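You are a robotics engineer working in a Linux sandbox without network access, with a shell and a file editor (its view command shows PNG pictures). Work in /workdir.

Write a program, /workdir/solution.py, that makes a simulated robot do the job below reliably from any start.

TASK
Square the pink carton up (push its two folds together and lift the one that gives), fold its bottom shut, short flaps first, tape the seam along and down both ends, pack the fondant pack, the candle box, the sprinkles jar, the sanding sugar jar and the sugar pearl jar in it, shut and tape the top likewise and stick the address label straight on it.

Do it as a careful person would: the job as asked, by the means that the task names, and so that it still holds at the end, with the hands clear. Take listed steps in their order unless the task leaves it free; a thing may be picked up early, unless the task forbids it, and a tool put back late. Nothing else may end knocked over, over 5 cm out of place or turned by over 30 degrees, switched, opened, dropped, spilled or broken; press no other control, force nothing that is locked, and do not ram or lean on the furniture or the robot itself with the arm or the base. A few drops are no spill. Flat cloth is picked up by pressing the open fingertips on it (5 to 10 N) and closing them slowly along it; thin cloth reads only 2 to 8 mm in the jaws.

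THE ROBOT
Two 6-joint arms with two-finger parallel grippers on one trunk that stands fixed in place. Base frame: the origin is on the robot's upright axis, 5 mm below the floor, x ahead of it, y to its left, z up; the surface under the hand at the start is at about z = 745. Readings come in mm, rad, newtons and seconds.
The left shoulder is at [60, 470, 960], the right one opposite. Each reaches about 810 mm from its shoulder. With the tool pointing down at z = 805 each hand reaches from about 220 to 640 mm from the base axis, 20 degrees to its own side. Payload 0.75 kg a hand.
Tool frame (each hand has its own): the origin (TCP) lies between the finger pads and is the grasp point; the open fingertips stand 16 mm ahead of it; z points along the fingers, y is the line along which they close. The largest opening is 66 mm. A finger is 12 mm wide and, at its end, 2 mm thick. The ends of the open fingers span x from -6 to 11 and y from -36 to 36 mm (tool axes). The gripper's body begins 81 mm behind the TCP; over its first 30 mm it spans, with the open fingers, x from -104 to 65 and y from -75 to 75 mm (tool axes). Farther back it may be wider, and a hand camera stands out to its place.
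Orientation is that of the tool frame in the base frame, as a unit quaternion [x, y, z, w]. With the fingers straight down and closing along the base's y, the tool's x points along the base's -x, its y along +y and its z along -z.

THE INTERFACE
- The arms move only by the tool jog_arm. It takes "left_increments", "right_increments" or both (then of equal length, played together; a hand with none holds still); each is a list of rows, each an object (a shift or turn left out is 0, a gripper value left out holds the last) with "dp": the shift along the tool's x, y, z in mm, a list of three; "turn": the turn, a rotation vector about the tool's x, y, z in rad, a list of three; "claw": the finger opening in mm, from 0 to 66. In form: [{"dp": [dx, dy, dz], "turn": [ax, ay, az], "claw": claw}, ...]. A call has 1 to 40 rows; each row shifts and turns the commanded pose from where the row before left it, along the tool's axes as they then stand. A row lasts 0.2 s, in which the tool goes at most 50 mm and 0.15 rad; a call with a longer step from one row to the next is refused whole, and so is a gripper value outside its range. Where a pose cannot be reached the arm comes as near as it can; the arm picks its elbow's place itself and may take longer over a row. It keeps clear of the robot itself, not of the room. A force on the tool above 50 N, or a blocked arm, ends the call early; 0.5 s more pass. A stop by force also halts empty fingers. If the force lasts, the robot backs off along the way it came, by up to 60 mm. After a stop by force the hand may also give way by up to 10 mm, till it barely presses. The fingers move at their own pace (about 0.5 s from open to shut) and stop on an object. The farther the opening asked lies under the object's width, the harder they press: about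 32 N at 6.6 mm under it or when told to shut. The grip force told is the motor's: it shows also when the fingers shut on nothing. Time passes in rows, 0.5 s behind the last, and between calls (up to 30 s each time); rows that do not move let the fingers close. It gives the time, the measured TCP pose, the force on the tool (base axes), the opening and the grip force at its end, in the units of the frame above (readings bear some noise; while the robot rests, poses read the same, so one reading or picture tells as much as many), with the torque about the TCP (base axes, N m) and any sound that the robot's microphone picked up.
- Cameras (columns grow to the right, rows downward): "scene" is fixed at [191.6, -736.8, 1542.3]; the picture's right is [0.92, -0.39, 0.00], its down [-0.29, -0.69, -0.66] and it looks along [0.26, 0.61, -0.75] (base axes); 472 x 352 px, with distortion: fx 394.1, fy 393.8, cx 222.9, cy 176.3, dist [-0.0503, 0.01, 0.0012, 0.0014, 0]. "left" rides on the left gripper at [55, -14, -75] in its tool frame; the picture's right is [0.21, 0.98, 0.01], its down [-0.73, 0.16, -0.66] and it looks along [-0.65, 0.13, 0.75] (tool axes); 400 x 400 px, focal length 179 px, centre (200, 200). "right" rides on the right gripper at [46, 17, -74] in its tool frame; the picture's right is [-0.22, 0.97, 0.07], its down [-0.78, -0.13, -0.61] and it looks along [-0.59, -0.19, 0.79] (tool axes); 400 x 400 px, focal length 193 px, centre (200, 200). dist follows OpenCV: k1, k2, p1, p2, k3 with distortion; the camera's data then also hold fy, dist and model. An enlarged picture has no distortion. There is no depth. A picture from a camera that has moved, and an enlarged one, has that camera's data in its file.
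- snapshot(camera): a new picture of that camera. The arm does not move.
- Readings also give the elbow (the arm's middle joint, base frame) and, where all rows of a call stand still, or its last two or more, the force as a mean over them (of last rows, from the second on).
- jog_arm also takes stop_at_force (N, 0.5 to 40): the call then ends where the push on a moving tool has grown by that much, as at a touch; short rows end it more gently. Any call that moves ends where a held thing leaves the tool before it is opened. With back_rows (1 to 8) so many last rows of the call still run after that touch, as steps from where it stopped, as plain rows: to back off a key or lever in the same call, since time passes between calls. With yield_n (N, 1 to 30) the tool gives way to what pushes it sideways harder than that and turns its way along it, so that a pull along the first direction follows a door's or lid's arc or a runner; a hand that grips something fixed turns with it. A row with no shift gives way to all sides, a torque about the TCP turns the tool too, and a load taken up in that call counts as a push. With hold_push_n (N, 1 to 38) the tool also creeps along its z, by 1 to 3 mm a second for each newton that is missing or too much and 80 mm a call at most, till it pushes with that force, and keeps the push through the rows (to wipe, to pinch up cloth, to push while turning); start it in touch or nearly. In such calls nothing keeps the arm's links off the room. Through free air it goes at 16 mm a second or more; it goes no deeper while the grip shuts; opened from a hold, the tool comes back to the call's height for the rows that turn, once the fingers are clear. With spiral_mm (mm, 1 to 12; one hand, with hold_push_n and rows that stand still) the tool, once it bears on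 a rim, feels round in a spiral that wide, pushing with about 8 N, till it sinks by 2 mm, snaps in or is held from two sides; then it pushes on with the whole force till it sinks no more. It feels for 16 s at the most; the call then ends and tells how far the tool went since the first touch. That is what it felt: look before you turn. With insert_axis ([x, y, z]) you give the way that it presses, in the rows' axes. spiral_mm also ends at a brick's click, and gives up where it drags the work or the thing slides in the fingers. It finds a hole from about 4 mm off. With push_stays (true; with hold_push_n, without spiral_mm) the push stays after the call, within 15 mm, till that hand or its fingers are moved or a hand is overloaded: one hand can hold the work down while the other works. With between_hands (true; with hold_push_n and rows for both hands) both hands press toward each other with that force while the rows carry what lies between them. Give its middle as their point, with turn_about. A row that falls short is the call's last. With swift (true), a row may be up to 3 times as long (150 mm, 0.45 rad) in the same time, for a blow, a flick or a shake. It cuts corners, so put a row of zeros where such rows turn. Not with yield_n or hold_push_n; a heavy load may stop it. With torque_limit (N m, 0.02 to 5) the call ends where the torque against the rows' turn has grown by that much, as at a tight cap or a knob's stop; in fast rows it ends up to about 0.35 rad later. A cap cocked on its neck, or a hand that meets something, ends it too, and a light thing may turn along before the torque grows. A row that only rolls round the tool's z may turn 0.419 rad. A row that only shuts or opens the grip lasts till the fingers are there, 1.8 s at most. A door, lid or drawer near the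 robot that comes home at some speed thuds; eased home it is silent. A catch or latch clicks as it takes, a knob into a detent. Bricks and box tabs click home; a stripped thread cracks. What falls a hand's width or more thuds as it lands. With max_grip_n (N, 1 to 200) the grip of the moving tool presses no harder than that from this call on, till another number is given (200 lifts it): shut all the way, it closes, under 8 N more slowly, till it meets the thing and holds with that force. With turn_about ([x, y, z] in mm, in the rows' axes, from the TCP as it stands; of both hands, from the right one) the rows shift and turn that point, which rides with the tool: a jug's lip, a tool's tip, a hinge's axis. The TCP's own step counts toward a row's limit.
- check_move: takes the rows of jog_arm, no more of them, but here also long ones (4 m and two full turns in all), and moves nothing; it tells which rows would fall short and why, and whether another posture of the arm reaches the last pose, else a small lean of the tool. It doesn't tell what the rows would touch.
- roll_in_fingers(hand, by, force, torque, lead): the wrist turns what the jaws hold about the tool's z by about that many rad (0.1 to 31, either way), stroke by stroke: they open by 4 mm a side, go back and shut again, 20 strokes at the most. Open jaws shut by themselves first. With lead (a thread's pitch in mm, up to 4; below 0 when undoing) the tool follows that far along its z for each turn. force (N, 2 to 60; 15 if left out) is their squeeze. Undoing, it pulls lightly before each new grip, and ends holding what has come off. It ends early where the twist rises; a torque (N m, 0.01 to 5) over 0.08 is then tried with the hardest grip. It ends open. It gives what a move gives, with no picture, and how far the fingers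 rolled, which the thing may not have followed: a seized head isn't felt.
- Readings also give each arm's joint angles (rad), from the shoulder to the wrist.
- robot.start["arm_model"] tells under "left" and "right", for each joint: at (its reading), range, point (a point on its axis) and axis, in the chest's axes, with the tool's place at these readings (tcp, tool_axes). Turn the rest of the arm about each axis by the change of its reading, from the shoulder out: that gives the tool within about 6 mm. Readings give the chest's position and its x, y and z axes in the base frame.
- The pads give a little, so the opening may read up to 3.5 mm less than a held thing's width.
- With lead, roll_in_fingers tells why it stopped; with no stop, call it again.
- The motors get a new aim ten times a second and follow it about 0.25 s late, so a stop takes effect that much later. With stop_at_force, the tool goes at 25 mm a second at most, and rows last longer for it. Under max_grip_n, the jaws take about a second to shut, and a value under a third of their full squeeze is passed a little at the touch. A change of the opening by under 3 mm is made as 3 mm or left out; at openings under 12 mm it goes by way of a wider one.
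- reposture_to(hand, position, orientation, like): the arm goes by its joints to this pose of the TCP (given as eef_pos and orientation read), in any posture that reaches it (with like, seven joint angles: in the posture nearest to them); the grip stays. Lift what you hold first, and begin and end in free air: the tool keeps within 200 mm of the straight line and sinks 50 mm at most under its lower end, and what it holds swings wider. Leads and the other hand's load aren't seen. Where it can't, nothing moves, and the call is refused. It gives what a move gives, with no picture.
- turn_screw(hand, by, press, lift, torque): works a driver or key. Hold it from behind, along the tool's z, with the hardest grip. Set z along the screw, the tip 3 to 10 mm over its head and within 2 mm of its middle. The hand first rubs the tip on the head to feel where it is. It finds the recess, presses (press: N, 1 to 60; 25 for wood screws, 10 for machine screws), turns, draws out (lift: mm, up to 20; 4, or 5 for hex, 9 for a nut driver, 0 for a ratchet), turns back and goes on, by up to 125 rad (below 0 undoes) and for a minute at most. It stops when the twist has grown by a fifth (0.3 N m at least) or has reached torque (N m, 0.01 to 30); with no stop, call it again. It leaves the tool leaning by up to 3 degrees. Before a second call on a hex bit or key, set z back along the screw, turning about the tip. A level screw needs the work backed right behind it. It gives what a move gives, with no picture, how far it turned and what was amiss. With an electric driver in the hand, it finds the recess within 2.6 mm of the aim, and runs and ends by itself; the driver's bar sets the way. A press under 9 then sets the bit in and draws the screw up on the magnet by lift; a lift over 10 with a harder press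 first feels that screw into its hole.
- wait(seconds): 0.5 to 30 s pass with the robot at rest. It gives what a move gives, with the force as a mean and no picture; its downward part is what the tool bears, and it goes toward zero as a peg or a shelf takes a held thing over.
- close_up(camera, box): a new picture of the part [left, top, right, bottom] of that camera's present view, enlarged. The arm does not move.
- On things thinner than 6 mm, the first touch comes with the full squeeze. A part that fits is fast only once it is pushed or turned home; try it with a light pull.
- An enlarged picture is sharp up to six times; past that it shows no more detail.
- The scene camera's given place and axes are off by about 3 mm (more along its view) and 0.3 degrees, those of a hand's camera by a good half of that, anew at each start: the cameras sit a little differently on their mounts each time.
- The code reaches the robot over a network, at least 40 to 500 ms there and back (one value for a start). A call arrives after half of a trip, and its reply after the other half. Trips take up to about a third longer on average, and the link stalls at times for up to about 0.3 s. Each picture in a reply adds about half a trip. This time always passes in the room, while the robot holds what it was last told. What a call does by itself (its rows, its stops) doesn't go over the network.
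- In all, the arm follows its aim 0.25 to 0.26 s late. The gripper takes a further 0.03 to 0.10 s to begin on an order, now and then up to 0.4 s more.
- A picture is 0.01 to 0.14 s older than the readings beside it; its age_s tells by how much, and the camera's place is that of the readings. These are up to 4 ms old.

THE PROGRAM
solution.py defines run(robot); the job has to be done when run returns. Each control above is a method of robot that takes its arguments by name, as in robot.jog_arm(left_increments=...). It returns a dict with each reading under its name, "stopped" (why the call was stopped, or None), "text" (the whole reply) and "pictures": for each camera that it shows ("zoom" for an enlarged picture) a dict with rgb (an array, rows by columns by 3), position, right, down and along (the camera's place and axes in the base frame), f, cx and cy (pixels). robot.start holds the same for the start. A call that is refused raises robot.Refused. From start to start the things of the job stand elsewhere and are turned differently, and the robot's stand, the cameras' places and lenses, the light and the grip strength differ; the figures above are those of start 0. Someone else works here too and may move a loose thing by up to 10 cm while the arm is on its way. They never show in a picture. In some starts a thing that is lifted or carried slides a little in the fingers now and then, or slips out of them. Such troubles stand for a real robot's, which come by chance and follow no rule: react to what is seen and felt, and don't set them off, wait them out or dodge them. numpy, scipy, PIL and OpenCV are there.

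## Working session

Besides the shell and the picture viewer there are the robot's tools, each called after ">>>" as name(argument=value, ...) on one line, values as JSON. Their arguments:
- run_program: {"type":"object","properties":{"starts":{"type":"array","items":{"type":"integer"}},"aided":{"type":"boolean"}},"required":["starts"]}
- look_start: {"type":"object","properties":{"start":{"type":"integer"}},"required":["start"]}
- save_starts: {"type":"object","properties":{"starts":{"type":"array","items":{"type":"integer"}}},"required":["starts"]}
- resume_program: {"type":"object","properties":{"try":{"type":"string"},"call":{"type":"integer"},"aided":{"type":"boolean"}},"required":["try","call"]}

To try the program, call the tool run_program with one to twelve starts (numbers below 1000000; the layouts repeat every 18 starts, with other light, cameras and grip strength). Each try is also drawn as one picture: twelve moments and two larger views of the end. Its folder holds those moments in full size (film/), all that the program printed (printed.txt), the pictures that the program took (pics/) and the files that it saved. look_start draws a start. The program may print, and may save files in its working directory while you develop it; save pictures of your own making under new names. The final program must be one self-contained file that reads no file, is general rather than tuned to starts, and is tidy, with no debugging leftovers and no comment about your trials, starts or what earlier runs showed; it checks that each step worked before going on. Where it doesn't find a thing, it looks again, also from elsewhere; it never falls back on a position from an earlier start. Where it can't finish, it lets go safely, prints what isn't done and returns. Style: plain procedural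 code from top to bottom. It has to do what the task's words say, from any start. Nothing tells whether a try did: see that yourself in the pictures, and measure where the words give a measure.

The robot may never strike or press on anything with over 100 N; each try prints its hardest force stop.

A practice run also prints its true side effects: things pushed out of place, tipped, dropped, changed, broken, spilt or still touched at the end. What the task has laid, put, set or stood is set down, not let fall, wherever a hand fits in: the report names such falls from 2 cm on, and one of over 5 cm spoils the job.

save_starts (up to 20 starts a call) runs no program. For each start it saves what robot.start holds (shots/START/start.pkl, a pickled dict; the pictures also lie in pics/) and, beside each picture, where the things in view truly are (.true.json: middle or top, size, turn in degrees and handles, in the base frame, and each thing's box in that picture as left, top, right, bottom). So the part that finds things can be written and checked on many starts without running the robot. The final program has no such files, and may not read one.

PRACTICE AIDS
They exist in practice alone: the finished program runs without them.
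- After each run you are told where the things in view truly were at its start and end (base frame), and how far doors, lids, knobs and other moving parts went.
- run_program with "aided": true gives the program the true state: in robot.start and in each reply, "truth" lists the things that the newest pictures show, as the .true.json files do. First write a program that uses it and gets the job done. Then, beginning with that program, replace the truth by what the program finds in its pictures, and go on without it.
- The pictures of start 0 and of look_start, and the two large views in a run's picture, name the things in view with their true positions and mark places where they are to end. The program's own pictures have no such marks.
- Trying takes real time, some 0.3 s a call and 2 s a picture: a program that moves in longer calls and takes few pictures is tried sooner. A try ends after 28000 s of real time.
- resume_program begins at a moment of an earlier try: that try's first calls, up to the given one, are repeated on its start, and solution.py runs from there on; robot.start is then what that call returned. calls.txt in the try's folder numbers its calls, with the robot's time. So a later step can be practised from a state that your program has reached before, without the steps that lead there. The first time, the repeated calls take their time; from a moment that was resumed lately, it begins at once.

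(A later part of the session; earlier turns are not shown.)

```bash
cd /workdir && cat src/see.py src/survey.py src/things.py
```

```text
# ---------------------------------------------------------------- pictures

def with_tints(view):
    """Add each pixel's brightness and its tint: red and blue against green, which shade hardly changes."""
    smooth = cv2.GaussianBlur(view["rgb"].astype(np.float32), (0, 0), 0.7)
    level = np.log(smooth + 4)
    return dict(view, smooth=smooth, tint=level[..., ::2] - level[..., 1:2], light=smooth.max(2))


def as_view(camera, picture):
    """A picture with its camera's place; a hand's camera is noted by its place on the hand and the arm's joints."""
    view = dict(camera=camera, rgb=picture["rgb"], f=picture["f"], fy=picture.get("fy", picture["f"]),
                cx=picture["cx"] - 0.5, cy=picture["cy"] - 0.5, dist=picture.get("dist"))
    p, R = np.array(picture["position"], float), np.column_stack([picture[key] for key in ("right", "down", "along")])
    if camera in HANDS:
        tcp, axes = read_pose(camera)
        p, R, view["q"] = axes.T @ (p + S["base"][camera] - tcp), axes.T @ R, joints(camera) - S["offset"][camera]
    return placed(with_tints(dict(view, mount=(p, R))))


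def placed(view):
    """The view with its camera put where the calibration says that it is."""
    camera = view["camera"]
    p, R = view["mount"][0] + S["mount"][camera][:3], rotmat(S["mount"][camera][3:]) @ view["mount"][1]
    if camera in HANDS:
        tcp, axes = arm_points(camera, view["q"] + S["offset"][camera])[2:]
        p, R = tcp + axes @ p, axes @ R
    return dict(view, eye=p, axes=R)


def snap(camera):
    return as_view(camera, S["robot"].snapshot(camera=camera)["pictures"][camera])


def project(view, points):
    d = (points - view["eye"]) @ view["axes"]
    x, y = np.moveaxis(np.clip(d[..., :2] / np.maximum(d[..., 2:], 1), -20, 20), -1, 0)
    if view["dist"] is not None:
        k1, k2, p1, p2, k3 = view["dist"]
        r = np.minimum(x * x + y * y, 1.5)
        gain = 1 + r * (k1 + r * (k2 + r * k3))
        x, y = x * gain + 2 * p1 * x * y + p2 * (r + 2 * x * x), y * gain + p1 * (r + 2 * y * y) + 2 * p2 * x * y
    return np.stack([view["cx"] + view["f"] * x, view["cy"] + view["fy"] * y], -1)


def sample(image, pixels):
    """The image's values at a table of pixel places, NaN outside it."""
    return cv2.remap(np.asarray(image, np.float32), pixels.astype(np.float32), None, cv2.INTER_LINEAR,
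                     borderValue=(np.nan,) * 4)


def looking(p, target, roll):
    """A way point from which a hand's camera sees the target in the part of its picture that the fingers leave free."""
    line = target - p
    return way(p, aim(line, x=spin(line, roll) @ vec(-1, 0, -1)) @ spin(vec(0, 1, 0), 18), 66)


def likeness(view, tint, spread):
    """For each pixel, how like its tint is to the one given: from 0 to 1."""
    return np.exp(-0.5 * (((view["tint"] - tint) / spread) ** 2).sum(2)).astype(np.float32)


def swollen(mask, pixels):
    return cv2.dilate(mask.astype(np.uint8), np.ones((2 * pixels + 1,) * 2, np.uint8)) > 0


def blackish(view):
    """Where the picture shows broad, nearly black things such as the robot itself."""
    return swollen(~swollen(view["light"] > 88, 4), 7)


def pink(view, shade=0.0):
    """How pink each pixel is; card that stands in its own shade looks redder by `shade`."""
    return np.where(blackish(view), np.nan, likeness(view, S["pink"][view["camera"]] + (shade, 0), (0.12 + shade, 0.08)))


# ---------------------------------------------------------------- fitting shapes to pictures

def rims(faces):
    """Points along the edges of four-cornered faces."""
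    t = np.linspace(0.06, 0.94, 8)[:, None]
    return faces[:, :, None] * (1 - t) + np.roll(faces, -1, 1)[:, :, None] * t


def covered(view, faces):
    """The pixels that the faces cover."""
    mask = np.zeros(view["light"].shape, np.uint8)
    for ring in project(view, np.concatenate([faces[:, :, None], rims(faces)], 2)):
        cv2.fillPoly(mask, [np.round(ring.reshape(-1, 2) * 8).astype(np.int32)], 1, shift=3)
    return mask


def outline(view, faces, shown, reach):
    """Seek the faces' outline in the map `shown`, up to `reach` pixels from where it is expected.

    Gives which of the points along the edges were found, where, and the outline's normals there."""
    pixels = project(view, rims(faces))
    along = np.gradient(pixels, axis=2)
    normal = along[..., ::-1] * (1, -1) / np.maximum(np.linalg.norm(along, axis=-1, keepdims=True), 1e-6)
    inward = project(view, 0.95 * rims(faces) + 0.05 * faces.mean(1)[:, None, None]) - pixels
    normal = (normal * np.where((normal * inward).sum(-1, keepdims=True) > 0, -1, 1)).reshape(-1, 1, 2)
    pixels = pixels.reshape(-1, 1, 2)
    free = sample(covered(view, faces), pixels + normal * vec(2.5, 4)[:, None]).sum(1) < 0.3
    side = int(4 + reach * 0.6)
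    steps = 0.5 * np.arange(-2 * reach - side, 2 * reach + side + 1)
    profile = sample(shown, pixels + normal * steps[:, None])
    means = np.lib.stride_tricks.sliding_window_view(profile, side, 1).mean(2)
    drop = np.nan_to_num(means[:, :-side - 1] - means[:, side + 1:])
    best = (drop * (1 - 0.3 * (steps[side:-side] / reach) ** 2)).argmax(1)
    found = np.flatnonzero(free & (drop[np.arange(len(best)), best] > 0.5))
    if not len(found):
        return found, np.zeros((0, 2)), np.zeros((0, 2))
    at, normal = pixels[found] + normal[found] * steps[side + best[found], None, None], normal[found]
    for _ in range(2):
        colours = np.nan_to_num(sample(view["smooth"], at + normal * np.linspace(-3, 3, 13)[:, None])) + 1
        inside, outside = colours[:, :2].mean(1), colours[:, -2:].mean(1)
        own = inside - outside * ((inside * outside).sum(1) / (outside * outside).sum(1))[:, None]
        share = np.einsum("nkc,nc->nk", colours[:, 2:-2], own) / ((own * own).sum(1, keepdims=True) + 1)
        at = at + normal * 0.5 * (np.clip(share, 0, 1) - 0.5).sum(1)[:, None, None]
    return found, at[:, 0], normal[:, 0]


def fit(scene, x, spread, maps, reaches):
    """Adjust the numbers x till the outlines of scene(x), a list of views and faces, lie on those in the maps.

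    `spread` tells how far each number may be off at first. Gives the numbers, how far they may still be off, and for
    each view how many points agree."""
    first, spread = np.array(x, float), np.array(spread, float)
    change = np.zeros(len(first))
    for reach in reaches:
        edges = [outline(view, faces, shown, reach) for (view, faces), shown in zip(scene(first + spread * change), maps)]

        def misses(trial):
            return [((project(view, rims(faces).reshape(-1, 3)[found]) - at) * normal).sum(1)
                    for (view, faces), (found, at, normal) in zip(scene(first + spread * trial), edges)]

        miss, step = np.concatenate(misses(change)), np.zeros(len(first))
        J = np.column_stack([(np.concatenate(misses(change + nudge)) - miss) / 1e-3 for nudge in 1e-3 * np.eye(len(first))])
        for scale in reach * vec(1, 0.5, 0.3, 0.25, 0.25):
            weight = 1 / (scale ** 2 + (miss + J @ step) ** 2) / 3
            certainty = J.T @ (weight[:, None] * J) + np.eye(len(first))
            step = -np.linalg.solve(certainty, J.T @ (weight * miss) + change)
        change += step
    S["edges"] = edges, misses(change)
    return (first + spread * change, spread * np.sqrt(np.diag(np.linalg.inv(certainty))),
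            np.array([(np.abs(miss) < 1.5).sum() for miss in misses(change)]))


# ---------------------------------------------------------------- the first look round

TABLE = 745.0           # roughly, till it is measured
MIDDLE = (440, -220)
WORK_Y, WORK_YAW = -165, -15        # where the carton stands while it is shut and packed
# For each hand: the TCP's x, y and height, the spot on the table that it looks at, and its roll.
TOUR = ((((350, 130, 290), (400, 110), 0), ((300, -250, 270), MIDDLE, 0)),
        (((450, 200, 250), (540, 120), 90), ((280, -100, 170), MIDDLE, 30)),
        (((300, 270, 250), (370, 220), -60), ((300, -350, 170), MIDDLE, -30)),
        (((400, 50, 250), (520, 20), -30), ((250, -300, 270), MIDDLE, -150)),
        (((500, 100, 270), MIDDLE, -120), ((500, -450, 170), MIDDLE, -60)),
        (((450, 100, 270), MIDDLE, -30), ((450, -500, 280), (520, -500), -60)),
        (((500, 100, 270), MIDDLE, 60), ((400, -420, 250), (520, -520), 30)),
        (((250, -150, 270), MIDDLE, -120), ((380, -620, 260), (480, -600), 60)),
        (((250, 100, 270), MIDDLE, 150), ((250, -450, 270), MIDDLE, 120)),
        (((250, 0, 170), MIDDLE, 30), ((250, -500, 270), MIDDLE, 180)),
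        (((250, 100, 270), MIDDLE, -90), ((300, -450, 270), MIDDLE, -150)))


def look_round():
    S["mount"] = {camera: np.zeros(6) for camera in HANDS + ("scene",)}
    views = [as_view(camera, picture) for camera, picture in S["robot"].start["pictures"].items()]
    for stop in TOUR:
        travel(**{hand: onto(hand, looking(vec(*p) + TABLE * UP, vec(*spot, TABLE), roll))
                  for hand, (p, spot, roll) in zip(HANDS, stop)})
        views += [snap(hand) for hand in HANDS]
    return views + [snap("scene")]


def plan_grid(height, step=4.0):
    """Points on a level plane over the part of the table that the hands reach."""
    x, y = np.meshgrid(np.arange(120, 820, step), np.arange(-850, 520, step), indexing="ij")
    return np.dstack([x, y, np.full_like(x, height)])


def flat_faces(x, y, yaw, table):
    """The flat carton as it is seen from above, its middle at x, y."""
    a, b = heading(yaw), heading(yaw + 90)
    parts = [(-186, -35, -47, 47, 5, 10.5), (-35, 186, -50, 50, 10.5, 10)]
    for s in (1, -1):
        parts += [(-183, -35, 47 * s, 125.5 * s, 5, 10), (-35, 183, 50 * s, 127 * s, 11, 11.5)]
    return np.array([[vec(x, y, table + h) + s * a + t * b for s, t, h in ((s0, t0, h0), (s1, t0, h1), (s1, t1, h1), (s0, t1, h0))]
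                     for s0, s1, t0, t1, h0, h1 in parts])


def spot_flat_carton(view):
    """The middle and the turn of the pink oblong on the table, give or take a half turn."""
    grid = plan_grid(TABLE + 8)
    pixels = project(view, grid)
    tint = sample(view["tint"], pixels)
    tint = tint[(np.abs(tint[..., 0] - 0.35) < 0.2) & (sample(view["light"], pixels) > 100)]
    S["pink"] = {"scene": np.median(tint[np.argsort(tint @ (0.5, 1))[-2500:]], 0)}
    score, best = np.nan_to_num(sample(pink(view), pixels) - 0.5), []
    x, y = np.meshgrid(*[4.0 * np.arange(-57, 58)] * 2, indexing="ij")
    for yaw in range(-180, 0, 3):
        a = heading(yaw)
        oblong = (np.abs(x * a[0] + y * a[1]) < 185) & (np.abs(y * a[0] - x * a[1]) < 125)
        total = cv2.filter2D(score, -1, oblong.astype(np.float32) / oblong.sum(), borderType=cv2.BORDER_CONSTANT)
        best.append((total.max(), *grid.reshape(-1, 3)[total.argmax(), :2], yaw))
    return max(best)


def calibrate(views):
    """Find the flat carton, the table's height, and how far the joints and the cameras are off their readings."""
    score, x, y, yaw = spot_flat_carton(views[-1])
    inner = vec(x, y, TABLE) + 0.5 * (rims(flat_faces(x, y, yaw, TABLE)).reshape(1, -1, 3) - (x, y, TABLE))
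    for hand in HANDS:
        S["pink"][hand] = np.nanmedian(np.hstack([sample(np.where(view["light"][..., None] > 100, view["tint"], np.nan), project(view, inner))
                                                  for view in views if view["camera"] == hand])[0], 0)
    maps = [pink(view) for view in views]

    def scene(numbers):
        S["offset"], S["base"] = dict(zip(HANDS, numbers[4:16].reshape(2, 6))), dict(zip(HANDS, numbers[16:22].reshape(2, 3)))
        S["mount"] = dict(zip(HANDS + ("scene",), numbers[22:].reshape(3, 6)))
        faces = flat_faces(*numbers[:4])
        return [(placed(view), faces) for view in views]

    spread = np.r_[15, 15, 4, 10, np.tile(np.radians([1.2, 1, 1, 3, 3, 4]), 2), np.tile([8, 2.5, 3], 2),
                   np.repeat([1.8, 0.003, 1.8, 0.003, 3, 0.005], 3)]
    numbers = fit(scene, np.r_[x, y, yaw, TABLE, np.zeros(36)], spread, maps, (30, 20, 12, 8, 5))[0]
    slit = np.array([[s * heading(numbers[2]) + t * heading(numbers[2] + 90) for s in np.arange(-48, -21)] for t in (-110, -90, -70, 70, 90, 110)])
    depth = []
    for s in (1, -1):
        lines = np.vstack([sample(np.where(blackish(view), np.nan, view["light"]), project(view, vec(*numbers[:2], numbers[3] + 10) + s * slit)) for view, _ in scene(numbers)])
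        depth.append(np.nanmean(np.median(lines, 1) - lines.min(1)))
    yaw += 180 * (depth[1] > depth[0])
    numbers, doubt, agree = fit(scene, np.r_[x, y, yaw, TABLE, np.zeros(36)], spread, maps, (30, 20, 12, 8, 5, 4, 3, 2))
    S["table"] = numbers[3]
    S["dbg"] = score, depth, doubt, agree
    return [view for view, _ in scene(numbers)], numbers[:3]


# ---------------------------------------------------------------- finding the things on the table

# The colour, shape, usual size and spread of the size of each thing.
KINDS = {"leaflet": ("white", "sheet", (40, 420, 2), (0.01, 0.01, 0.01)),
         "label": ("white", "sheet", (114, 76, 74.5), (0.01, 0.01, 1)), "gun": ("blue", "gun", (128, 20, 43.5), (0.01, 0.01, 0.01)),
         "fondant pack": ("green", "box", (76, 45, 32), (5, 4, 3)), "candle box": ("yellow", "box", (79, 42, 25), (5, 4, 3)),
         "red jar": ("red", "jar", (45, 45, 69), (3, 0.01, 6)), "blue jar": ("blue", "jar", (45, 45, 69), (3, 0.01, 6)),
         "white jar": ("white", "jar", (45, 45, 69), (3, 0.01, 6))}


def coloured(view, colour):
    """Where a picture shows a colour. The carton's pink tells the camera's colour cast."""
    cast = S["pink"][view["camera"]] - (0.32, 0.06)
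    red, blue = np.moveaxis(view["tint"] - cast, -1, 0)
    wood = S["wood"][view["camera"]] - cast
    mask = {"red": (red > 0.62) & (blue > -0.3), "blue": blue - red > 0.4, "green": (red < -0.1) & (blue < -0.1),
            "yellow": (np.abs(red - 0.1) < 0.18) & (blue < min(wood[1] - 0.22, -0.6)),
            "white": (np.hypot(red, blue) < 0.12) & (view["light"] > 0.8 * S["bright"][view["camera"]])}[colour]
    mask = (mask & (view["light"] > 55)).astype(np.uint8)
    for patch in cv2.findContours(cv2.morphologyEx(mask, cv2.MORPH_CLOSE, np.ones((5, 5))), cv2.RETR_LIST, cv2.CHAIN_APPROX_SIMPLE)[0]:
        if colour in ("green", "yellow"):
            cv2.fillConvexPoly(mask, cv2.convexHull(patch), 1)
    if colour == "white":
        mask = cv2.morphologyEx(mask, cv2.MORPH_CLOSE, np.ones((5, 5)))
    return mask.astype(np.float32)


def prisms(shape, length, width, height):
    """The parts of a thing that bear its colour: each one's outline from above, its foot and its top."""
    square, circle = vec((1, 1), (-1, 1), (-1, -1), (1, -1)) / 2, 0.51 * np.array([heading(deg)[:2] for deg in range(0, 360, 30)])
    return {"sheet": [(square * (length, width), height - 0.2, height)], "box": [(square * (length, width), 0, height)],
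            "jar": [(circle * length, height - 14, height)],
            "gun": [(square * (length, width) + (4, 0), 14.5, height), (circle * 75 + (132, 27), 54, 55)]}[shape]


def thing_faces(shape, x, y, yaw, *size):
    faces = []
    for ring, foot, top in prisms(shape, *size):
        low, high = np.insert(ring, 2, foot, 1), np.insert(ring, 2, top, 1)
        faces += [(low[i - 1], low[i], high[i], high[i - 1]) for i in range(len(ring))]
        faces += [(high[i], high[i + 1], high[-i - 2], high[-i - 1]) for i in range(len(ring) // 2 - 1)]
    return np.array(faces) @ spin(UP, yaw).T + (x, y, S["table"])


def note(name, numbers):
    """Keep a thing's place, turn and size, and the room that it takes."""
    numbers[2] = numbers[2] if name == "gun" else wrap(numbers[2], 180)
    numbers[4] = numbers[3] if "jar" in name else numbers[4]
    S["seen"][name] = numbers
    foot, axes, (length, width, height) = vec(*numbers[:2], S["table"]), spin(UP, numbers[2]), numbers[3:]
    middle, size = {"leaflet": ((50, 0, 130), (10, 420, 297)), "label": ((14, 0, 37.5), (142, 120, 75)),
                    "gun": ((132, 27, 29), (112, 112, 58))}.get(name, ((0, 0, height / 2), (length + 1.5, width + 1.5, height)))
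    S["things"][name] = block(foot + axes @ middle, axes @ spin(vec(0, 1, 0), 26 * (name == "leaflet")), size, "jar" in name or name == "gun")
    if name == "gun":
        S["things"]["handle"] = block(foot + 29 * UP, axes, (122, 22, 30))
        S["things"]["roller"] = block(foot + axes @ (195, -25, 29), axes, (105, 45, 58))


def seek(name, views, within=140):
    """Look for a thing in the views, so far from where it was last seen. Tells whether it was found."""
    colour, shape, size, spread = KINDS[name]
    last = S["seen"].get(name)
    if last is not None:
        size, spread = last[3:], (0.01, 0.01, 0.01)
    grid, maps = plan_grid(S["table"] + size[2] - 3), [coloured(view, colour) for view in views]
    plans = np.array([sample(np.where(blackish(view) & (shown == 0) & (name != "label"), np.nan, shown), project(view, grid))
                      for view, shown in zip(views, maps)])
    plan = np.float32(np.nansum(plans, 0) / (np.isfinite(plans).sum(0) + 0.2))
    allowed = S["top"] & (last is None or np.linalg.norm(grid[..., :2] - last[:2], axis=2) < within)
    if colour == "white" and name != "leaflet":
        allowed &= gaps(grid, [S["things"]["leaflet"]]) > 25
    places = []
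    for yaw in range(-90, {"jar": -89, "gun": 270}.get(shape, 90), 10):
        body = np.zeros((101, 101), np.uint8)
        for ring, _, _ in prisms(shape, *size):
            cv2.fillConvexPoly(body, np.int32(400 + 2 * ring @ spin(UP, yaw)[1::-1, :2].T), 1, shift=3)
        border = swollen(body, 4) & ~swollen(body, 1)
        score = allowed * cv2.filter2D(plan, -1, np.float32(body / body.sum() - border / border.sum()), borderType=cv2.BORDER_CONSTANT)
        places.append((score.max(), *grid.reshape(-1, 3)[score.argmax(), :2], yaw))
    score, *place = max(places)

    def scene(numbers):
        faces = thing_faces(shape, *numbers)
        return [(view, faces) for view in views]

    numbers, doubt, agree = fit(scene, np.r_[place, size], np.r_[8, 8, 0.01 if shape == "jar" else 8, spread], maps, (6, 4, 3, 2))
    S["dbg"] = score, doubt, agree
    seen_log(name, numbers, score, doubt, agree)
    if score < 0.12 or doubt[:2].max() > 4 + 9 * (name == "leaflet"):
        return False
    note(name, numbers)
    return True


def look_for(name, hand):
    """Find a thing anew from where the hand is, or else from elsewhere."""
    views = [snap(hand), snap("scene")]
    if not seek(name, views):
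        for x, y in ((300, 330), (420, 200), (300, 100)):
            place = vec(x, SIDE[hand] * y - 150 * (hand == "right"), S["table"])
            travel(**{hand: [aloft(hand, *aimed(hand), 250), onto(hand, looking(place + 330 * UP, place + (100, 0, 0), 0))]})
            views.append(snap(hand))
        if not seek(name, views[2:] + [snap("scene")], 2000):
            raise Failed(f"the {name} is not to be seen")


def find_table(views):
    """Note the table's tint, and which points of the plan lie on the table."""
    grid, plans = plan_grid(S["table"]), []
    S["wood"], S["bright"] = {}, {}
    for camera in S["pink"]:
        own = [view for view in views if view["camera"] == camera]
        seen = np.vstack([sample(np.dstack([view["tint"], view["light"], pink(view)]), project(view, grid[45:110:2, 60:270:2])) for view in own])
        S["wood"][camera], S["bright"][camera] = np.median(seen[seen[..., 3] < 0.3][:, :2], 0), np.median(seen[seen[..., 3] > 0.7][:, 2])
        plans += [sample(pink(view) + likeness(view, S["wood"][camera], (0.07, 0.12)), project(view, grid)) for view in own]
    bare = np.nansum(plans, 0) / (np.isfinite(plans).sum(0) + 0.5) > 0.45
    count, labels, stats, _ = cv2.connectedComponentsWithStats(swollen(~swollen(~bare, 3), 3).astype(np.uint8))
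    top = np.zeros(bare.shape, np.uint8)
    cv2.fillConvexPoly(top, cv2.convexHull(cv2.findNonZero(np.uint8(labels == 1 + stats[1:, 4].argmax()))), 1)
    S["top"] = top > 0
    S["edge"] = grid[S["top"] & (np.abs(grid[..., 1] - WORK_Y) < 30)][:, 0].min()


def on_table(points):
    """How far the points lie inside the table's edge."""
    inside = 4 * cv2.distanceTransform(np.uint8(S["top"]), cv2.DIST_L2, 5)
    return np.nan_to_num(sample(inside, (points[None, :, 1::-1] - plan_grid(0)[0, 0, 1::-1]) / 4)[0])


def survey():
    views, S["flat"] = calibrate(look_round())
    for hand in HANDS:
        S["aim"][hand] = S["aim"][hand] + S["offset"][hand]
        S["command"][hand] = S["command"][hand][0] + S["base"][hand], S["command"][hand][1]
    find_table(views)
    S.update({"seen": {}, "things": {}, "carton blocks": [], "work": vec(max(415, S["edge"] + 147), WORK_Y, S["table"])})
    for name in KINDS:
        if not seek(name, views):
            raise Failed(f"the {name} is not to be seen")
```

```bash
cd /workdir && cat src/carton.py src/goods.py src/flaps.py
```

```text
# ---------------------------------------------------------------- seeing the carton

FLAPS = ("near", "left", "far", "right")


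def tube_faces(folds, corner=90, open_below=True):
    """The carton about its middle: x along the seam, z along the tube; the upper flaps are folded in as given."""
    side = 76.7 * heading(corner)
    corners = [vec(-111.7, 0, 0) - side, vec(-111.7, 0, 0) + side, vec(111.7, 0, 0) + side, vec(111.7, 0, 0) - side]
    faces = [] if open_below else [corners - 49 * UP]
    for i, fold in enumerate(folds):
        p, q, hinge = corners[i], corners[(i + 1) % 4], (48, 52)[i % 2] * UP
        along = unit(q - p)
        ray, low = 74 * spin(along, fold) @ UP, hinge + (73 if open_below else 1) * UP
        faces += [(p - low, q - low, q + hinge, p + hinge),
                  hinge + np.array([p + 4 * along, q - 4 * along, q - 4 * along + ray, p + 4 * along + ray])]
    return np.array(faces)


def lying_faces(x, y, yaw, corner):
    """The carton lying on a long wall, whose middle is at x, y."""
    faces = tube_faces((0, 0, 0, 0), corner) + 78.2 * heading(corner)
    return faces @ np.array([heading(yaw), UP, heading(yaw + 90)]) + (x, y, S["table"])


def standing_faces(x, y, yaw, corner, *folds):
    return tube_faces(folds, corner, S["height"] > 150) @ spin(UP, yaw).T + (x, y, S["table"] + S["height"] - 50.5)


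def match_carton(shape, first, spread):
    """Fit shape(numbers) to the pink in new pictures. Gives the numbers, and whether they fit well."""
    views, first, spread = [snap(camera) for camera in HANDS + ("scene",)], np.array(first, float), np.array(spread, float)
    maps = [pink(view, 0.05) for view in views]
    gains = [np.nan_to_num(shown - 0.4) / (covered(view, shape(*first)).sum() + 3000) for view, shown in zip(views, maps)]

    def overlap(numbers):
        faces = shape(*numbers)
        return sum(gain[covered(view, faces) > 0].sum() for view, gain in zip(views, gains))

    def scene(numbers):
        faces = shape(*numbers)
        return [(view, faces) for view in views]

    nudges = np.pad(lattice((-1, 1, 3), (-1, 1, 3), (-0.6, 0.6, 3)), ((0, 0), (0, len(first) - 3)))
    for steps in ((20, 12, 8, 5), (80, 50, 35, 20, 20, 12, 12, 8, 5)):
        numbers = first
        for step in steps:
            numbers = max(numbers + step * nudges, key=overlap)
        numbers, doubt, agree = fit(scene, numbers, spread, maps, (8, 6, 4, 3, 2))
        masks = [covered(view, shape(*numbers)) > 0 for view in views]
        inside = np.nanmean(np.concatenate([shown[mask] for shown, mask in zip(maps, masks)]))
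        around = np.nanmean(np.concatenate([shown[swollen(mask, 6) & ~swollen(mask, 2)] for shown, mask in zip(maps, masks)]).round())
        carton_log(shape, numbers, views, inside, around, agree)
        if inside > 0.45 and around < 0.06:
            return numbers, True
    return numbers, False


def stand_back(hands=HANDS):
    """Take the hands up and aside, to where their cameras see the work place."""
    places = {"left": vec(330, 290 if S["carton blocks"] else 130, 290), "right": vec(260, -380, 300)}
    travel(**{hand: onto(hand, looking(places[hand] + S["table"] * UP, S["work"] + vec(0, -30, 60), 0)) for hand in hands})


def see_flat_carton():
    S["flat"], found = match_carton(lambda *numbers: flat_faces(*numbers, S["table"]), S["flat"], (12, 12, 5))
    if not found:
        raise Failed("the flat carton is not to be seen")


def see_carton():
    """The middle between the upper hinges of the standing carton, the way along its seam and the way to the left."""
    travel(right=onto("right", looking(S["work"] + vec(-90, -60, S["height"] + 225), S["work"] + S["height"] * UP, 0)))
    first = np.r_[S["standing"][:3], 90, S["folds"]]
    S["standing"], found = match_carton(standing_faces, first, (12, 12, 5, 3, 5, 5, 5, 5))
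    if not found:
        raise Failed("the carton does not stand as it should")
    x, y, yaw = S["standing"][:3]
    return vec(x, y, S["table"] + S["height"]), heading(yaw), heading(yaw + 90)


# ---------------------------------------------------------------- the goods

GRIP_FORCE = {"fondant pack": 5, "candle box": 6, "red jar": 15, "blue jar": 15, "white jar": 15}
TILTS = (0, -20, 20, -35, 35, -45, 45)
PLACES = {"fondant pack": (0, -8), "candle box": (0, -8), "red jar": (64, -34), "blue jar": (64, 36), "white jar": (-64, 0)}


def carton_blocks(box, folds):
    """The carton's body and its upper flaps, which are folded in by the angles given."""
    C, a, m = box
    height = C[2] - S["table"]
    blocks = [block(C - height / 2 * UP, np.column_stack([a, m, UP]), (226, 156, height))]
    for flap, angle in folds.items():
        out, side, hinge, length = flap_hinge(box, flap)
        ray = spin(np.cross(out, UP), angle) @ UP
        blocks.append(block(hinge + 37.5 * ray, np.column_stack([side, ray, np.cross(side, ray)]), (length, 75, 12)))
    return blocks


def grip_point(thing):
    return thing["centre"] + (thing["size"][2] / 2 - (5 if thing["round"] else 1)) * UP


def best_grip(hand, thing, others, tilts):
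    """The clearest way for a hand to take a thing from above, as its merit and the tool's axes."""
    p, grips = grip_point(thing), [(-1000, None)]
    for yaw in range(0, 360, 15) if thing["round"] else (0, 22, -22, 180, 202, 158):
        for tilt in tilts:
            R = aim(-UP, x=spin(UP, yaw) @ thing["axes"][:, 0]) @ spin(vec(0, 1, 0), tilt)
            if reaches(hand, way(p - 80 * R[:, 2], R), way(p, R), way(p + 60 * UP, R)):
                room = gaps(np.vstack([hand_points(p - back * R[:, 2], R, 66) for back in (0, 30, 60)]), others).min()
                grips.append((min(room, 25) - 0.15 * abs(tilt) - 0.2 * max(stretch(hand, p, R) - 570, 0)
                              - abs(posture(hand, way(p, R))[5]) - 12 * (yaw % 15 > 0), R))
    return max(grips, key=lambda grip: grip[0])


def aloft(hand, p, R, height):
    """A way point above p, drawn in toward the shoulder as far as the arm needs."""
    p, inward = vec(p[0], p[1], max(p[2], S["table"] + height)), unit(vec(60 - p[0], 470 * SIDE[hand] - p[1], 0))
    while stretch(hand, p, R) > 585:
        p = p + 5 * inward
    return way(p, R)


def holds(hand, thing):
    return abs(opening(hand) - thing["size"][1]) < 11


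def pick(hand, name, tilts):
    """Look at a thing from close above, take it and lift it. Gives the tool's axes, or None if that did not work."""
    thing = S["things"][name]
    p, R = grip_point(thing), best_grip(hand, thing, obstacles(name), tilts)[1]
    if R is None:
        raise Failed(f"the {name} is out of reach")
    over = way(p - 80 * R[:, 2], R, 66)
    travel(**{hand: [aloft(hand, *aimed(hand), 210), onto(hand, dict(aloft(hand, over["p"], R, 210), claw=66), over), over]})
    look_for(name, hand)
    turned = 0 if thing["round"] else wrap(bearing(S["things"][name]["axes"][:, 0]) - bearing(thing["axes"][:, 0]), 180)
    thing, R = S["things"][name], spin(UP, turned) @ R
    if np.linalg.norm(grip_point(thing) - p) > 12 or abs(turned) > 10:
        return None
    p = grip_point(thing)
    travel(**{hand: way(p - 40 * R[:, 2], R)})
    move(**{hand: [way(p), way()]}, speed=90)
    move(**{hand: [way(claw=0)] + [way()] * 4}, max_grip_n=GRIP_FORCE[name])
    rep('grip ' + name, hand)
    if holds(hand, thing):
        move(**{hand: way(p + 50 * UP)}, speed=120)
    if holds(hand, thing):
        note(name, np.r_[p[:2], bearing(R[:, 1]) + 90, S["seen"][name][3:]])
        return R
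    let_go(hand, 66)
    return None


def let_go(hand, claw):
    p, R = aimed(hand)
    move(**{hand: [way(claw=claw), way(), way(p - 50 * R[:, 2]), aloft(hand, p - 50 * R[:, 2], R, 210)]}, speed=120, max_grip_n=200)


def put(hand, name, p, R, height):
    """Carry a thing to p and set it down. Tells whether it was still in the fingers there."""
    above = way(p + 50 * UP, R)
    travel(**{hand: [aloft(hand, *aimed(hand), height), onto(hand, aloft(hand, p, R, height), above), above]})
    arrived = holds(hand, S["things"][name])
    if arrived:
        move(**{hand: [way(p), way()]}, speed=60)
    rep('put', hand)
    let_go(hand, min(S["things"][name]["size"][1] + 10, 66))
    return arrived


def ease(name):
    """How well each hand can take a thing where it stands."""
    return {hand: best_grip(hand, S["things"][name], obstacles(name), TILTS)[0] for hand in HANDS}


def shift(name, spots):
    """Take a thing to the best of the spots: each is a place on the table, its merit and the turns allowed there."""
    grips = ease(name)
    hand, other = HANDS if grips["left"] > min(grips["right"], 0) else HANDS[::-1]
    stand_back([other])
    R = pick(hand, name, TILTS)
    if R is not None:
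        thing, others, ways = S["things"][name], obstacles(name), []
        body = lattice((-0.5, 0.5, 4), (-0.5, 0.5, 3), (0, 0.5, 2)) * thing["size"] @ thing["axes"].T
        for spot, merit, yaws in sorted(spots, key=lambda spot: -spot[1]):
            if ways and merit + 24 < max(w[0] for w in ways):
                break
            centre = vec(spot[0], spot[1], thing["centre"][2])
            p = grip_point(dict(thing, centre=centre))
            for yaw in yaws:
                turned = yaw - bearing(thing["axes"][:, 0])
                Q = spin(UP, turned)
                if reaches(hand, way(p - 50 * Q @ R[:, 2], Q @ R), way(p + 50 * UP, Q @ R), way(p, Q @ R)):
                    room = gaps(np.vstack([centre + body @ Q.T] + [hand_points(p + up * UP, Q @ R, 60) for up in (0, 40)]), others).min()
                    ways.append((min(room, 25, 8 * room - 21) + merit - abs(posture(hand, way(p, Q @ R))[5]), p, turned))
        merit, p, turned = max(ways, key=lambda w: w[0], default=(0, grip_point(thing), 0))
        log('shift', name, hand, round(merit), p)
        if put(hand, name, p + UP, spin(UP, turned) @ R, thing["size"][2] + 95):
            note(name, np.r_[p[:2], S["seen"][name][2] + turned, S["seen"][name][3:]])
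        look_for(name, hand)
    stand_back([hand])


def free_spots(name, zones):
    """Spots on the left of the table, the better the farther they lie from the zones."""
    half, height = S["things"][name]["size"][[0, 2]] * (0.5, 1)
    places = lattice((200, 640, 19), (0, 440, 19), (S["table"] + min(height, 60), 0, 1))
    places = places[(on_table(places) > half + 10) & (gaps(places, obstacles(name)) > half + 8)]
    merits = (0.2 * np.minimum(gaps(places, zones + [handover_zone()]), 70) - 60 * (gaps(places, zones) < half + 8)
              - 0.02 * np.linalg.norm(places[:, :2] - (330, 200), axis=1))
    return [(place, merit, range(0, 360, 30)) for place, merit in zip(places, merits)]


def clear(zones, but=None):
    """Take the goods that stand in the zones to the side."""
    for _ in range(10):
        names = [name for name in GRIP_FORCE if name in S["things"] and name != but and gaps(footprint(S["things"][name]), zones).min() < 0]
        if not names:
            return
        name = max(names, key=lambda name: max(ease(name).values()))
        shift(name, free_spots(name, zones))
    raise Failed("no room could be made on the table")


def handover_zone():
    """Where the left hand sets the goods down for the right one."""
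    return block(S["work"] + spin(UP, WORK_YAW) @ vec(-160, 180, 0), spin(UP, WORK_YAW), (100, 90, 200))


def hand_over(name, box):
    """Bring a thing to where the right hand can take it from straight above."""
    C, a, m = box
    thing, zones = S["things"][name], [handover_zone()]
    if max(ease(name).values()) < 3:
        zones.append(dict(thing, size=thing["size"] + (40, 110, 0)))
    clear(zones, name)
    places = C + lattice((-200, -125, 6), (150, 195, 4), (thing["centre"][2] - C[2], 0, 1)) @ np.array([a, m, UP])
    yaws = WORK_YAW + 90 + np.arange(0, 360, 30 if thing["round"] else 180)
    merits = [best_grip("right", dict(thing, centre=place, axes=spin(UP, yaws[0])), obstacles(name), (0,))[0] for place in places]
    shift(name, [(place, 20 + 2 * min(merit, 18), yaws) for place, merit, inside in zip(places, merits, on_table(places)) if inside > 28]
          + free_spots(name, [thing]))


def pack():
    floor = 8
    for name in GRIP_FORCE:
        for _ in range(8):
            box = C, a, m = see_carton()
            S["carton blocks"] = carton_blocks(box, dict(zip(FLAPS, S["standing"][4:])))
            stand_back(["left"])
            if best_grip("right", S["things"][name], obstacles(name), (0,))[0] < 6:
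                hand_over(name, box)
            elif pick("right", name, (0,)) is not None:
                thing = S["things"][name]
                p = C + PLACES[name][0] * a + PLACES[name][1] * m
                p[2] = grip_point(thing)[2] + (8 if thing["round"] else floor)
                if put("right", name, p, aim(-UP, x=-m), thing["size"][2] + 180):
                    break
                look_for(name, "right")
        else:
            raise Failed(f"the {name} could not be packed")
        floor += S["things"].pop(name)["size"][2]
        mark(name.split()[0])
    S["carton blocks"] = []
    stand_back()


# ---------------------------------------------------------------- the flaps

def flap_hinge(box, flap):
    """The way out of the carton at an upper flap, the way along its hinge, the hinge's middle and its length."""
    C, a, m = box
    return {"near": (-a, m, C - 111.5 * a - 3.5 * UP, 146), "far": (a, m, C + 111.5 * a - 3.5 * UP, 146),
            "left": (m, a, C + 76.5 * m, 220), "right": (-m, a, C - 76.5 * m, 220)}[flap]


def on_flap(box, flap, angle, radius, R, along=0.0, face=1, press=0.0, claw=0, finger=0):
    """A way point with the fingertips on a flap that is folded in by `angle`, on its outer (1) or inner (-1) face.

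    `along` is the place along the hinge, ahead or to the left; `finger` picks one fingertip of an open hand."""
    out, side, hinge, _ = flap_hinge(box, flap)
    s, c = np.sin(np.radians(angle)), np.cos(np.radians(angle))
    normal = face * (c * out + s * UP)
    tip = hinge + along * side + radius * (c * UP - s * out) + 3 * normal
    return way(tip - R @ vec(0, finger * (claw / 2 + 1), TIP), R, claw, -press * normal)


def raised(point, by):
    return dict(point, p=point["p"] + (by * UP if np.isscalar(by) else by), push=None)


def pushing(point, push):
    return dict(point, push=np.r_[push, 0, 0, 0])


def slant(direction, pitch):
    return unit(direction) * np.cos(np.radians(pitch)) - UP * np.sin(np.radians(pitch))


def set_carton():
    """Draw the standing carton to the work place by its right flap."""
    for _ in range(5):
        box = C, a, m = see_carton()
        shift_by, turn_by = (S["work"] - C) * (1, 1, 0), wrap(WORK_YAW - bearing(a))
        if np.linalg.norm(shift_by) < 9 and abs(turn_by) < 3.5:
            return box
        p, swing = C - 76.5 * m + 55 * spin(a, -S["standing"][7]) @ UP, []
        for t in np.linspace(0, 1, 6):
            Q = spin(UP, turn_by * t)
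            swing.append(way(C + shift_by * t + Q @ (p - C), Q @ aim(0.3 * (Q @ a)[0] * a - UP, x=-a)))
        travel(right=onto("right", dict(raised(swing[0], 60), claw=60), *swing))
        move(right=[swing[0], way(claw=0), way()] + swing + [way(), way(claw=40), way(), raised(swing[-1], 70)], speed=80, turn=0.08)
        stand_back(["right"])
        S["standing"][:3] = *S["work"][:2], WORK_YAW
    raise Failed("the carton could not be set in its place")


def splay(kind, most):
    box = C, a, m = see_carton()
    arcs = {}
    for hand, flap in zip(HANDS, kind):
        R = aim(-UP - (m - 0.4 * a if hand == "left" else -0.6 * m), x=-UP)
        arcs[hand] = [on_flap(box, flap, angle, radius, R, face=-1, press=press) for angle, radius, press in
                      ((40, 70, 0), (10, 55, 1), (-0.3 * most, 48, 3), (-0.6 * most, 48, 4), (-0.8 * most, 48, 5), (-most, 48, 6), (-0.5 * most, 52, 0))]
    travel(**{hand: [onto(hand, raised(arc[0], 45), *arc), arc[0]] for hand, arc in arcs.items()})
    move(**{hand: arc[1:] + [raised(arc[-1], 70)] for hand, arc in arcs.items()}, speed=70)
    S["folds"][[FLAPS.index(flap) for flap in kind]] = -0.5 * most
    stand_back()


def erect():
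    box = C, a, m = see_carton()
    arcs = {}
    for hand in HANDS:
        R = aim(-SIDE[hand] * m - 0.45 * UP, x=-UP)
        arcs[hand] = [on_flap(box, hand, angle, radius, R, press=press, claw=50) for angle, radius, press in
                      ((-75, 100, 0), (-55, 55, 1), (-25, 55, 3), (6, 55, 4), (-40, 60, 0))]
    travel(**{hand: [onto(hand, raised(arc[0], 90), *arc), arc[0]] for hand, arc in arcs.items()})
    move(**{hand: arc[1:] + [raised(arc[-1], 130)] for hand, arc in arcs.items()}, speed=70)
    S["folds"][[1, 3]] = -20
    stand_back()


def fold_far_flap():
    """Hold the carton by its near flap, draw the far one in, and take that end's edge between the right fingers."""
    box = C, a, m = S["box"] = see_carton()
    start, R = min(S["standing"][4], S["standing"][6], 0) - 5, aim(-0.8 * m - UP, x=-m)
    gather = ((start - 20, 65 - start / 2, 0), (start, 58, 0.5), (0, 55, 1))
    hold = [on_flap(box, "near", angle, radius, R, 15, 1, press, 50, 1) for angle, radius, press in gather] + [on_flap(box, "near", 3, 55, R, 15)]
    pull = [on_flap(box, "far", angle, radius, aim(np.interp(angle, (-40, 75), (0.5, 0)) * m - UP, x=m), -8, 1, press, 50, 1)
            for angle, radius, press in gather + ((25, 58, 2), (50, 58, 3), (75, 54, 4), (100, 50, 4))]
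    travel(left=[onto("left", raised(hold[0], 50), *hold), hold[0]], right=[onto("right", raised(pull[0], 50), *pull), pull[0]])
    move(left=hold[1:] + [way()] * 3, right=pull[1:3], speed=60)
    move(left=[pushing(hold[-1], press * a) for press in (2, 2.5, 1.5, 0)], right=pull[3:], speed=60)
    tips(); peek(C, 240)
    move(right=[raised(pull[-1], 55), astride(16, 48, 60), astride(16, 0, 60)], speed=80)
    if S["height"] > 150:
        move(right=[astride(16, -30, 60, 4), astride(8, -30, 19, 4)] + [astride(8, -30, 19, 4)] * 10, speed=60)
        tips(); peek(C, 240)
        move(right=astride(13, -30, 30, 4))
    else:
        move(right=[astride(16, -20, 60, 12), astride(20, -20, 48, 12)], speed=60)
    tips(); peek(C, 240); mark('far')
    travel(left=[way(claw=40), way(), raised(hold[-1], -60 * R[:, 2])])


def astride(inside, height, claw, press=0):
    """A way point with one of the right fingers outside the far wall and the other over the far flap."""
    C, a, m = S["box"]
    return way(C + (111.5 - inside) * a + (height + TIP - 3.5) * UP, aim(-UP, x=m), claw, -press * UP)


def fold_near_flap():
    """Push the near flap in with one finger of the left hand, the other one passing outside the left flap."""
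    box = C, a, m = S["box"]

    def fork(angle, radius, along, ahead, down, roll=0, claw=66):
        R = spin(slant(a, 24), roll) @ aim(slant(a, 24), x=-UP)
        return pushing(on_flap(box, "near", angle, radius, R, along, claw=claw, finger=-1), ahead * a - down * UP)

    push = [fork(*step) for step in ((-25, 65, 36, 0, 0), (0, 62, 36, 1, 0), (25, 62, 30, 3, 1), (50, 62, 20, 3, 2), (75, 56, 14, 1.5, 4), (94, 48, 12, 1, 14))]
    travel(left=[onto("left", raised(push[0], 60), *push), push[0]])
    for i, j in ((1, 3), (3, 4), (4, 7)):
        move(left=push[i:j], speed=60)
        tips(); peek(C, 240)
    if S["height"] < 150:
        move(left=[fork(95, 47, 30, 0, 10, roll, claw) for roll, claw in ((15, 66), (50, 66), (80, 54), (90, 42))], speed=40)
        tips(); peek(C, 240)
    mark('fork')
    move(right=[astride(16, -20, 60), astride(16, 10, 60), astride(16, 90, 60)], speed=80)


def fold_right_flap():
    """Fold the right flap over the short ones, and draw the left hand out as it comes down."""
    box = C, a, m = S["box"]
    arc = [on_flap(box, "right", angle, radius, aim(slant(m, np.interp(angle, (0, 90), (30, 52))), x=-a), -52, 1, press) for angle, radius, press in
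           ((-35, 65, 0), (0, 55, 2), (25, 55, 4), (50, 55, 6), (65, 55, 7), (75, 55, 9), (90, 55, 16))]
    travel(right=[onto("right", raised(arc[0], 70), *arc), arc[0]])
    move(right=arc[1:-2], speed=60)
    rep(); peek(C, 240); mark('right')
    p = aimed("left")[0]
    move(left=[way(p + 3 * UP - 15 * a, claw=66), way(p - 50 * a + 10 * UP), way(p - 75 * a + 28 * UP)], right=arc[-2:], speed=60)
    rep(); peek(C, 240); mark('out')


def hold_seam():
    box = C, a, m = S["box"]
    R = aim(slant(spin(UP, -30) @ a, 42), x=-UP)
    arc = [on_flap(box, "left", angle, radius, R, 30, 1, press, 66, 1) for angle, radius, press in
           ((-25, 65, 0), (15, 52, 1), (45, 48, 3), (70, 47, 6), (90, 47, 24))]
    travel(left=[way(aimed("left")[0] + 90 * UP + 20 * m), onto("left", raised(arc[0], 30), *arc), arc[0]])
    move(left=arc[1:], speed=60)
    rep('hold'); peek(C, 240)
    travel(right=[way(), way(aimed("right")[0] + 40 * UP - 20 * m), way(aimed("right")[0] + 80 * UP - 160 * m)])
    S["folds"][:] = 90
    stand_back(["right"])
```

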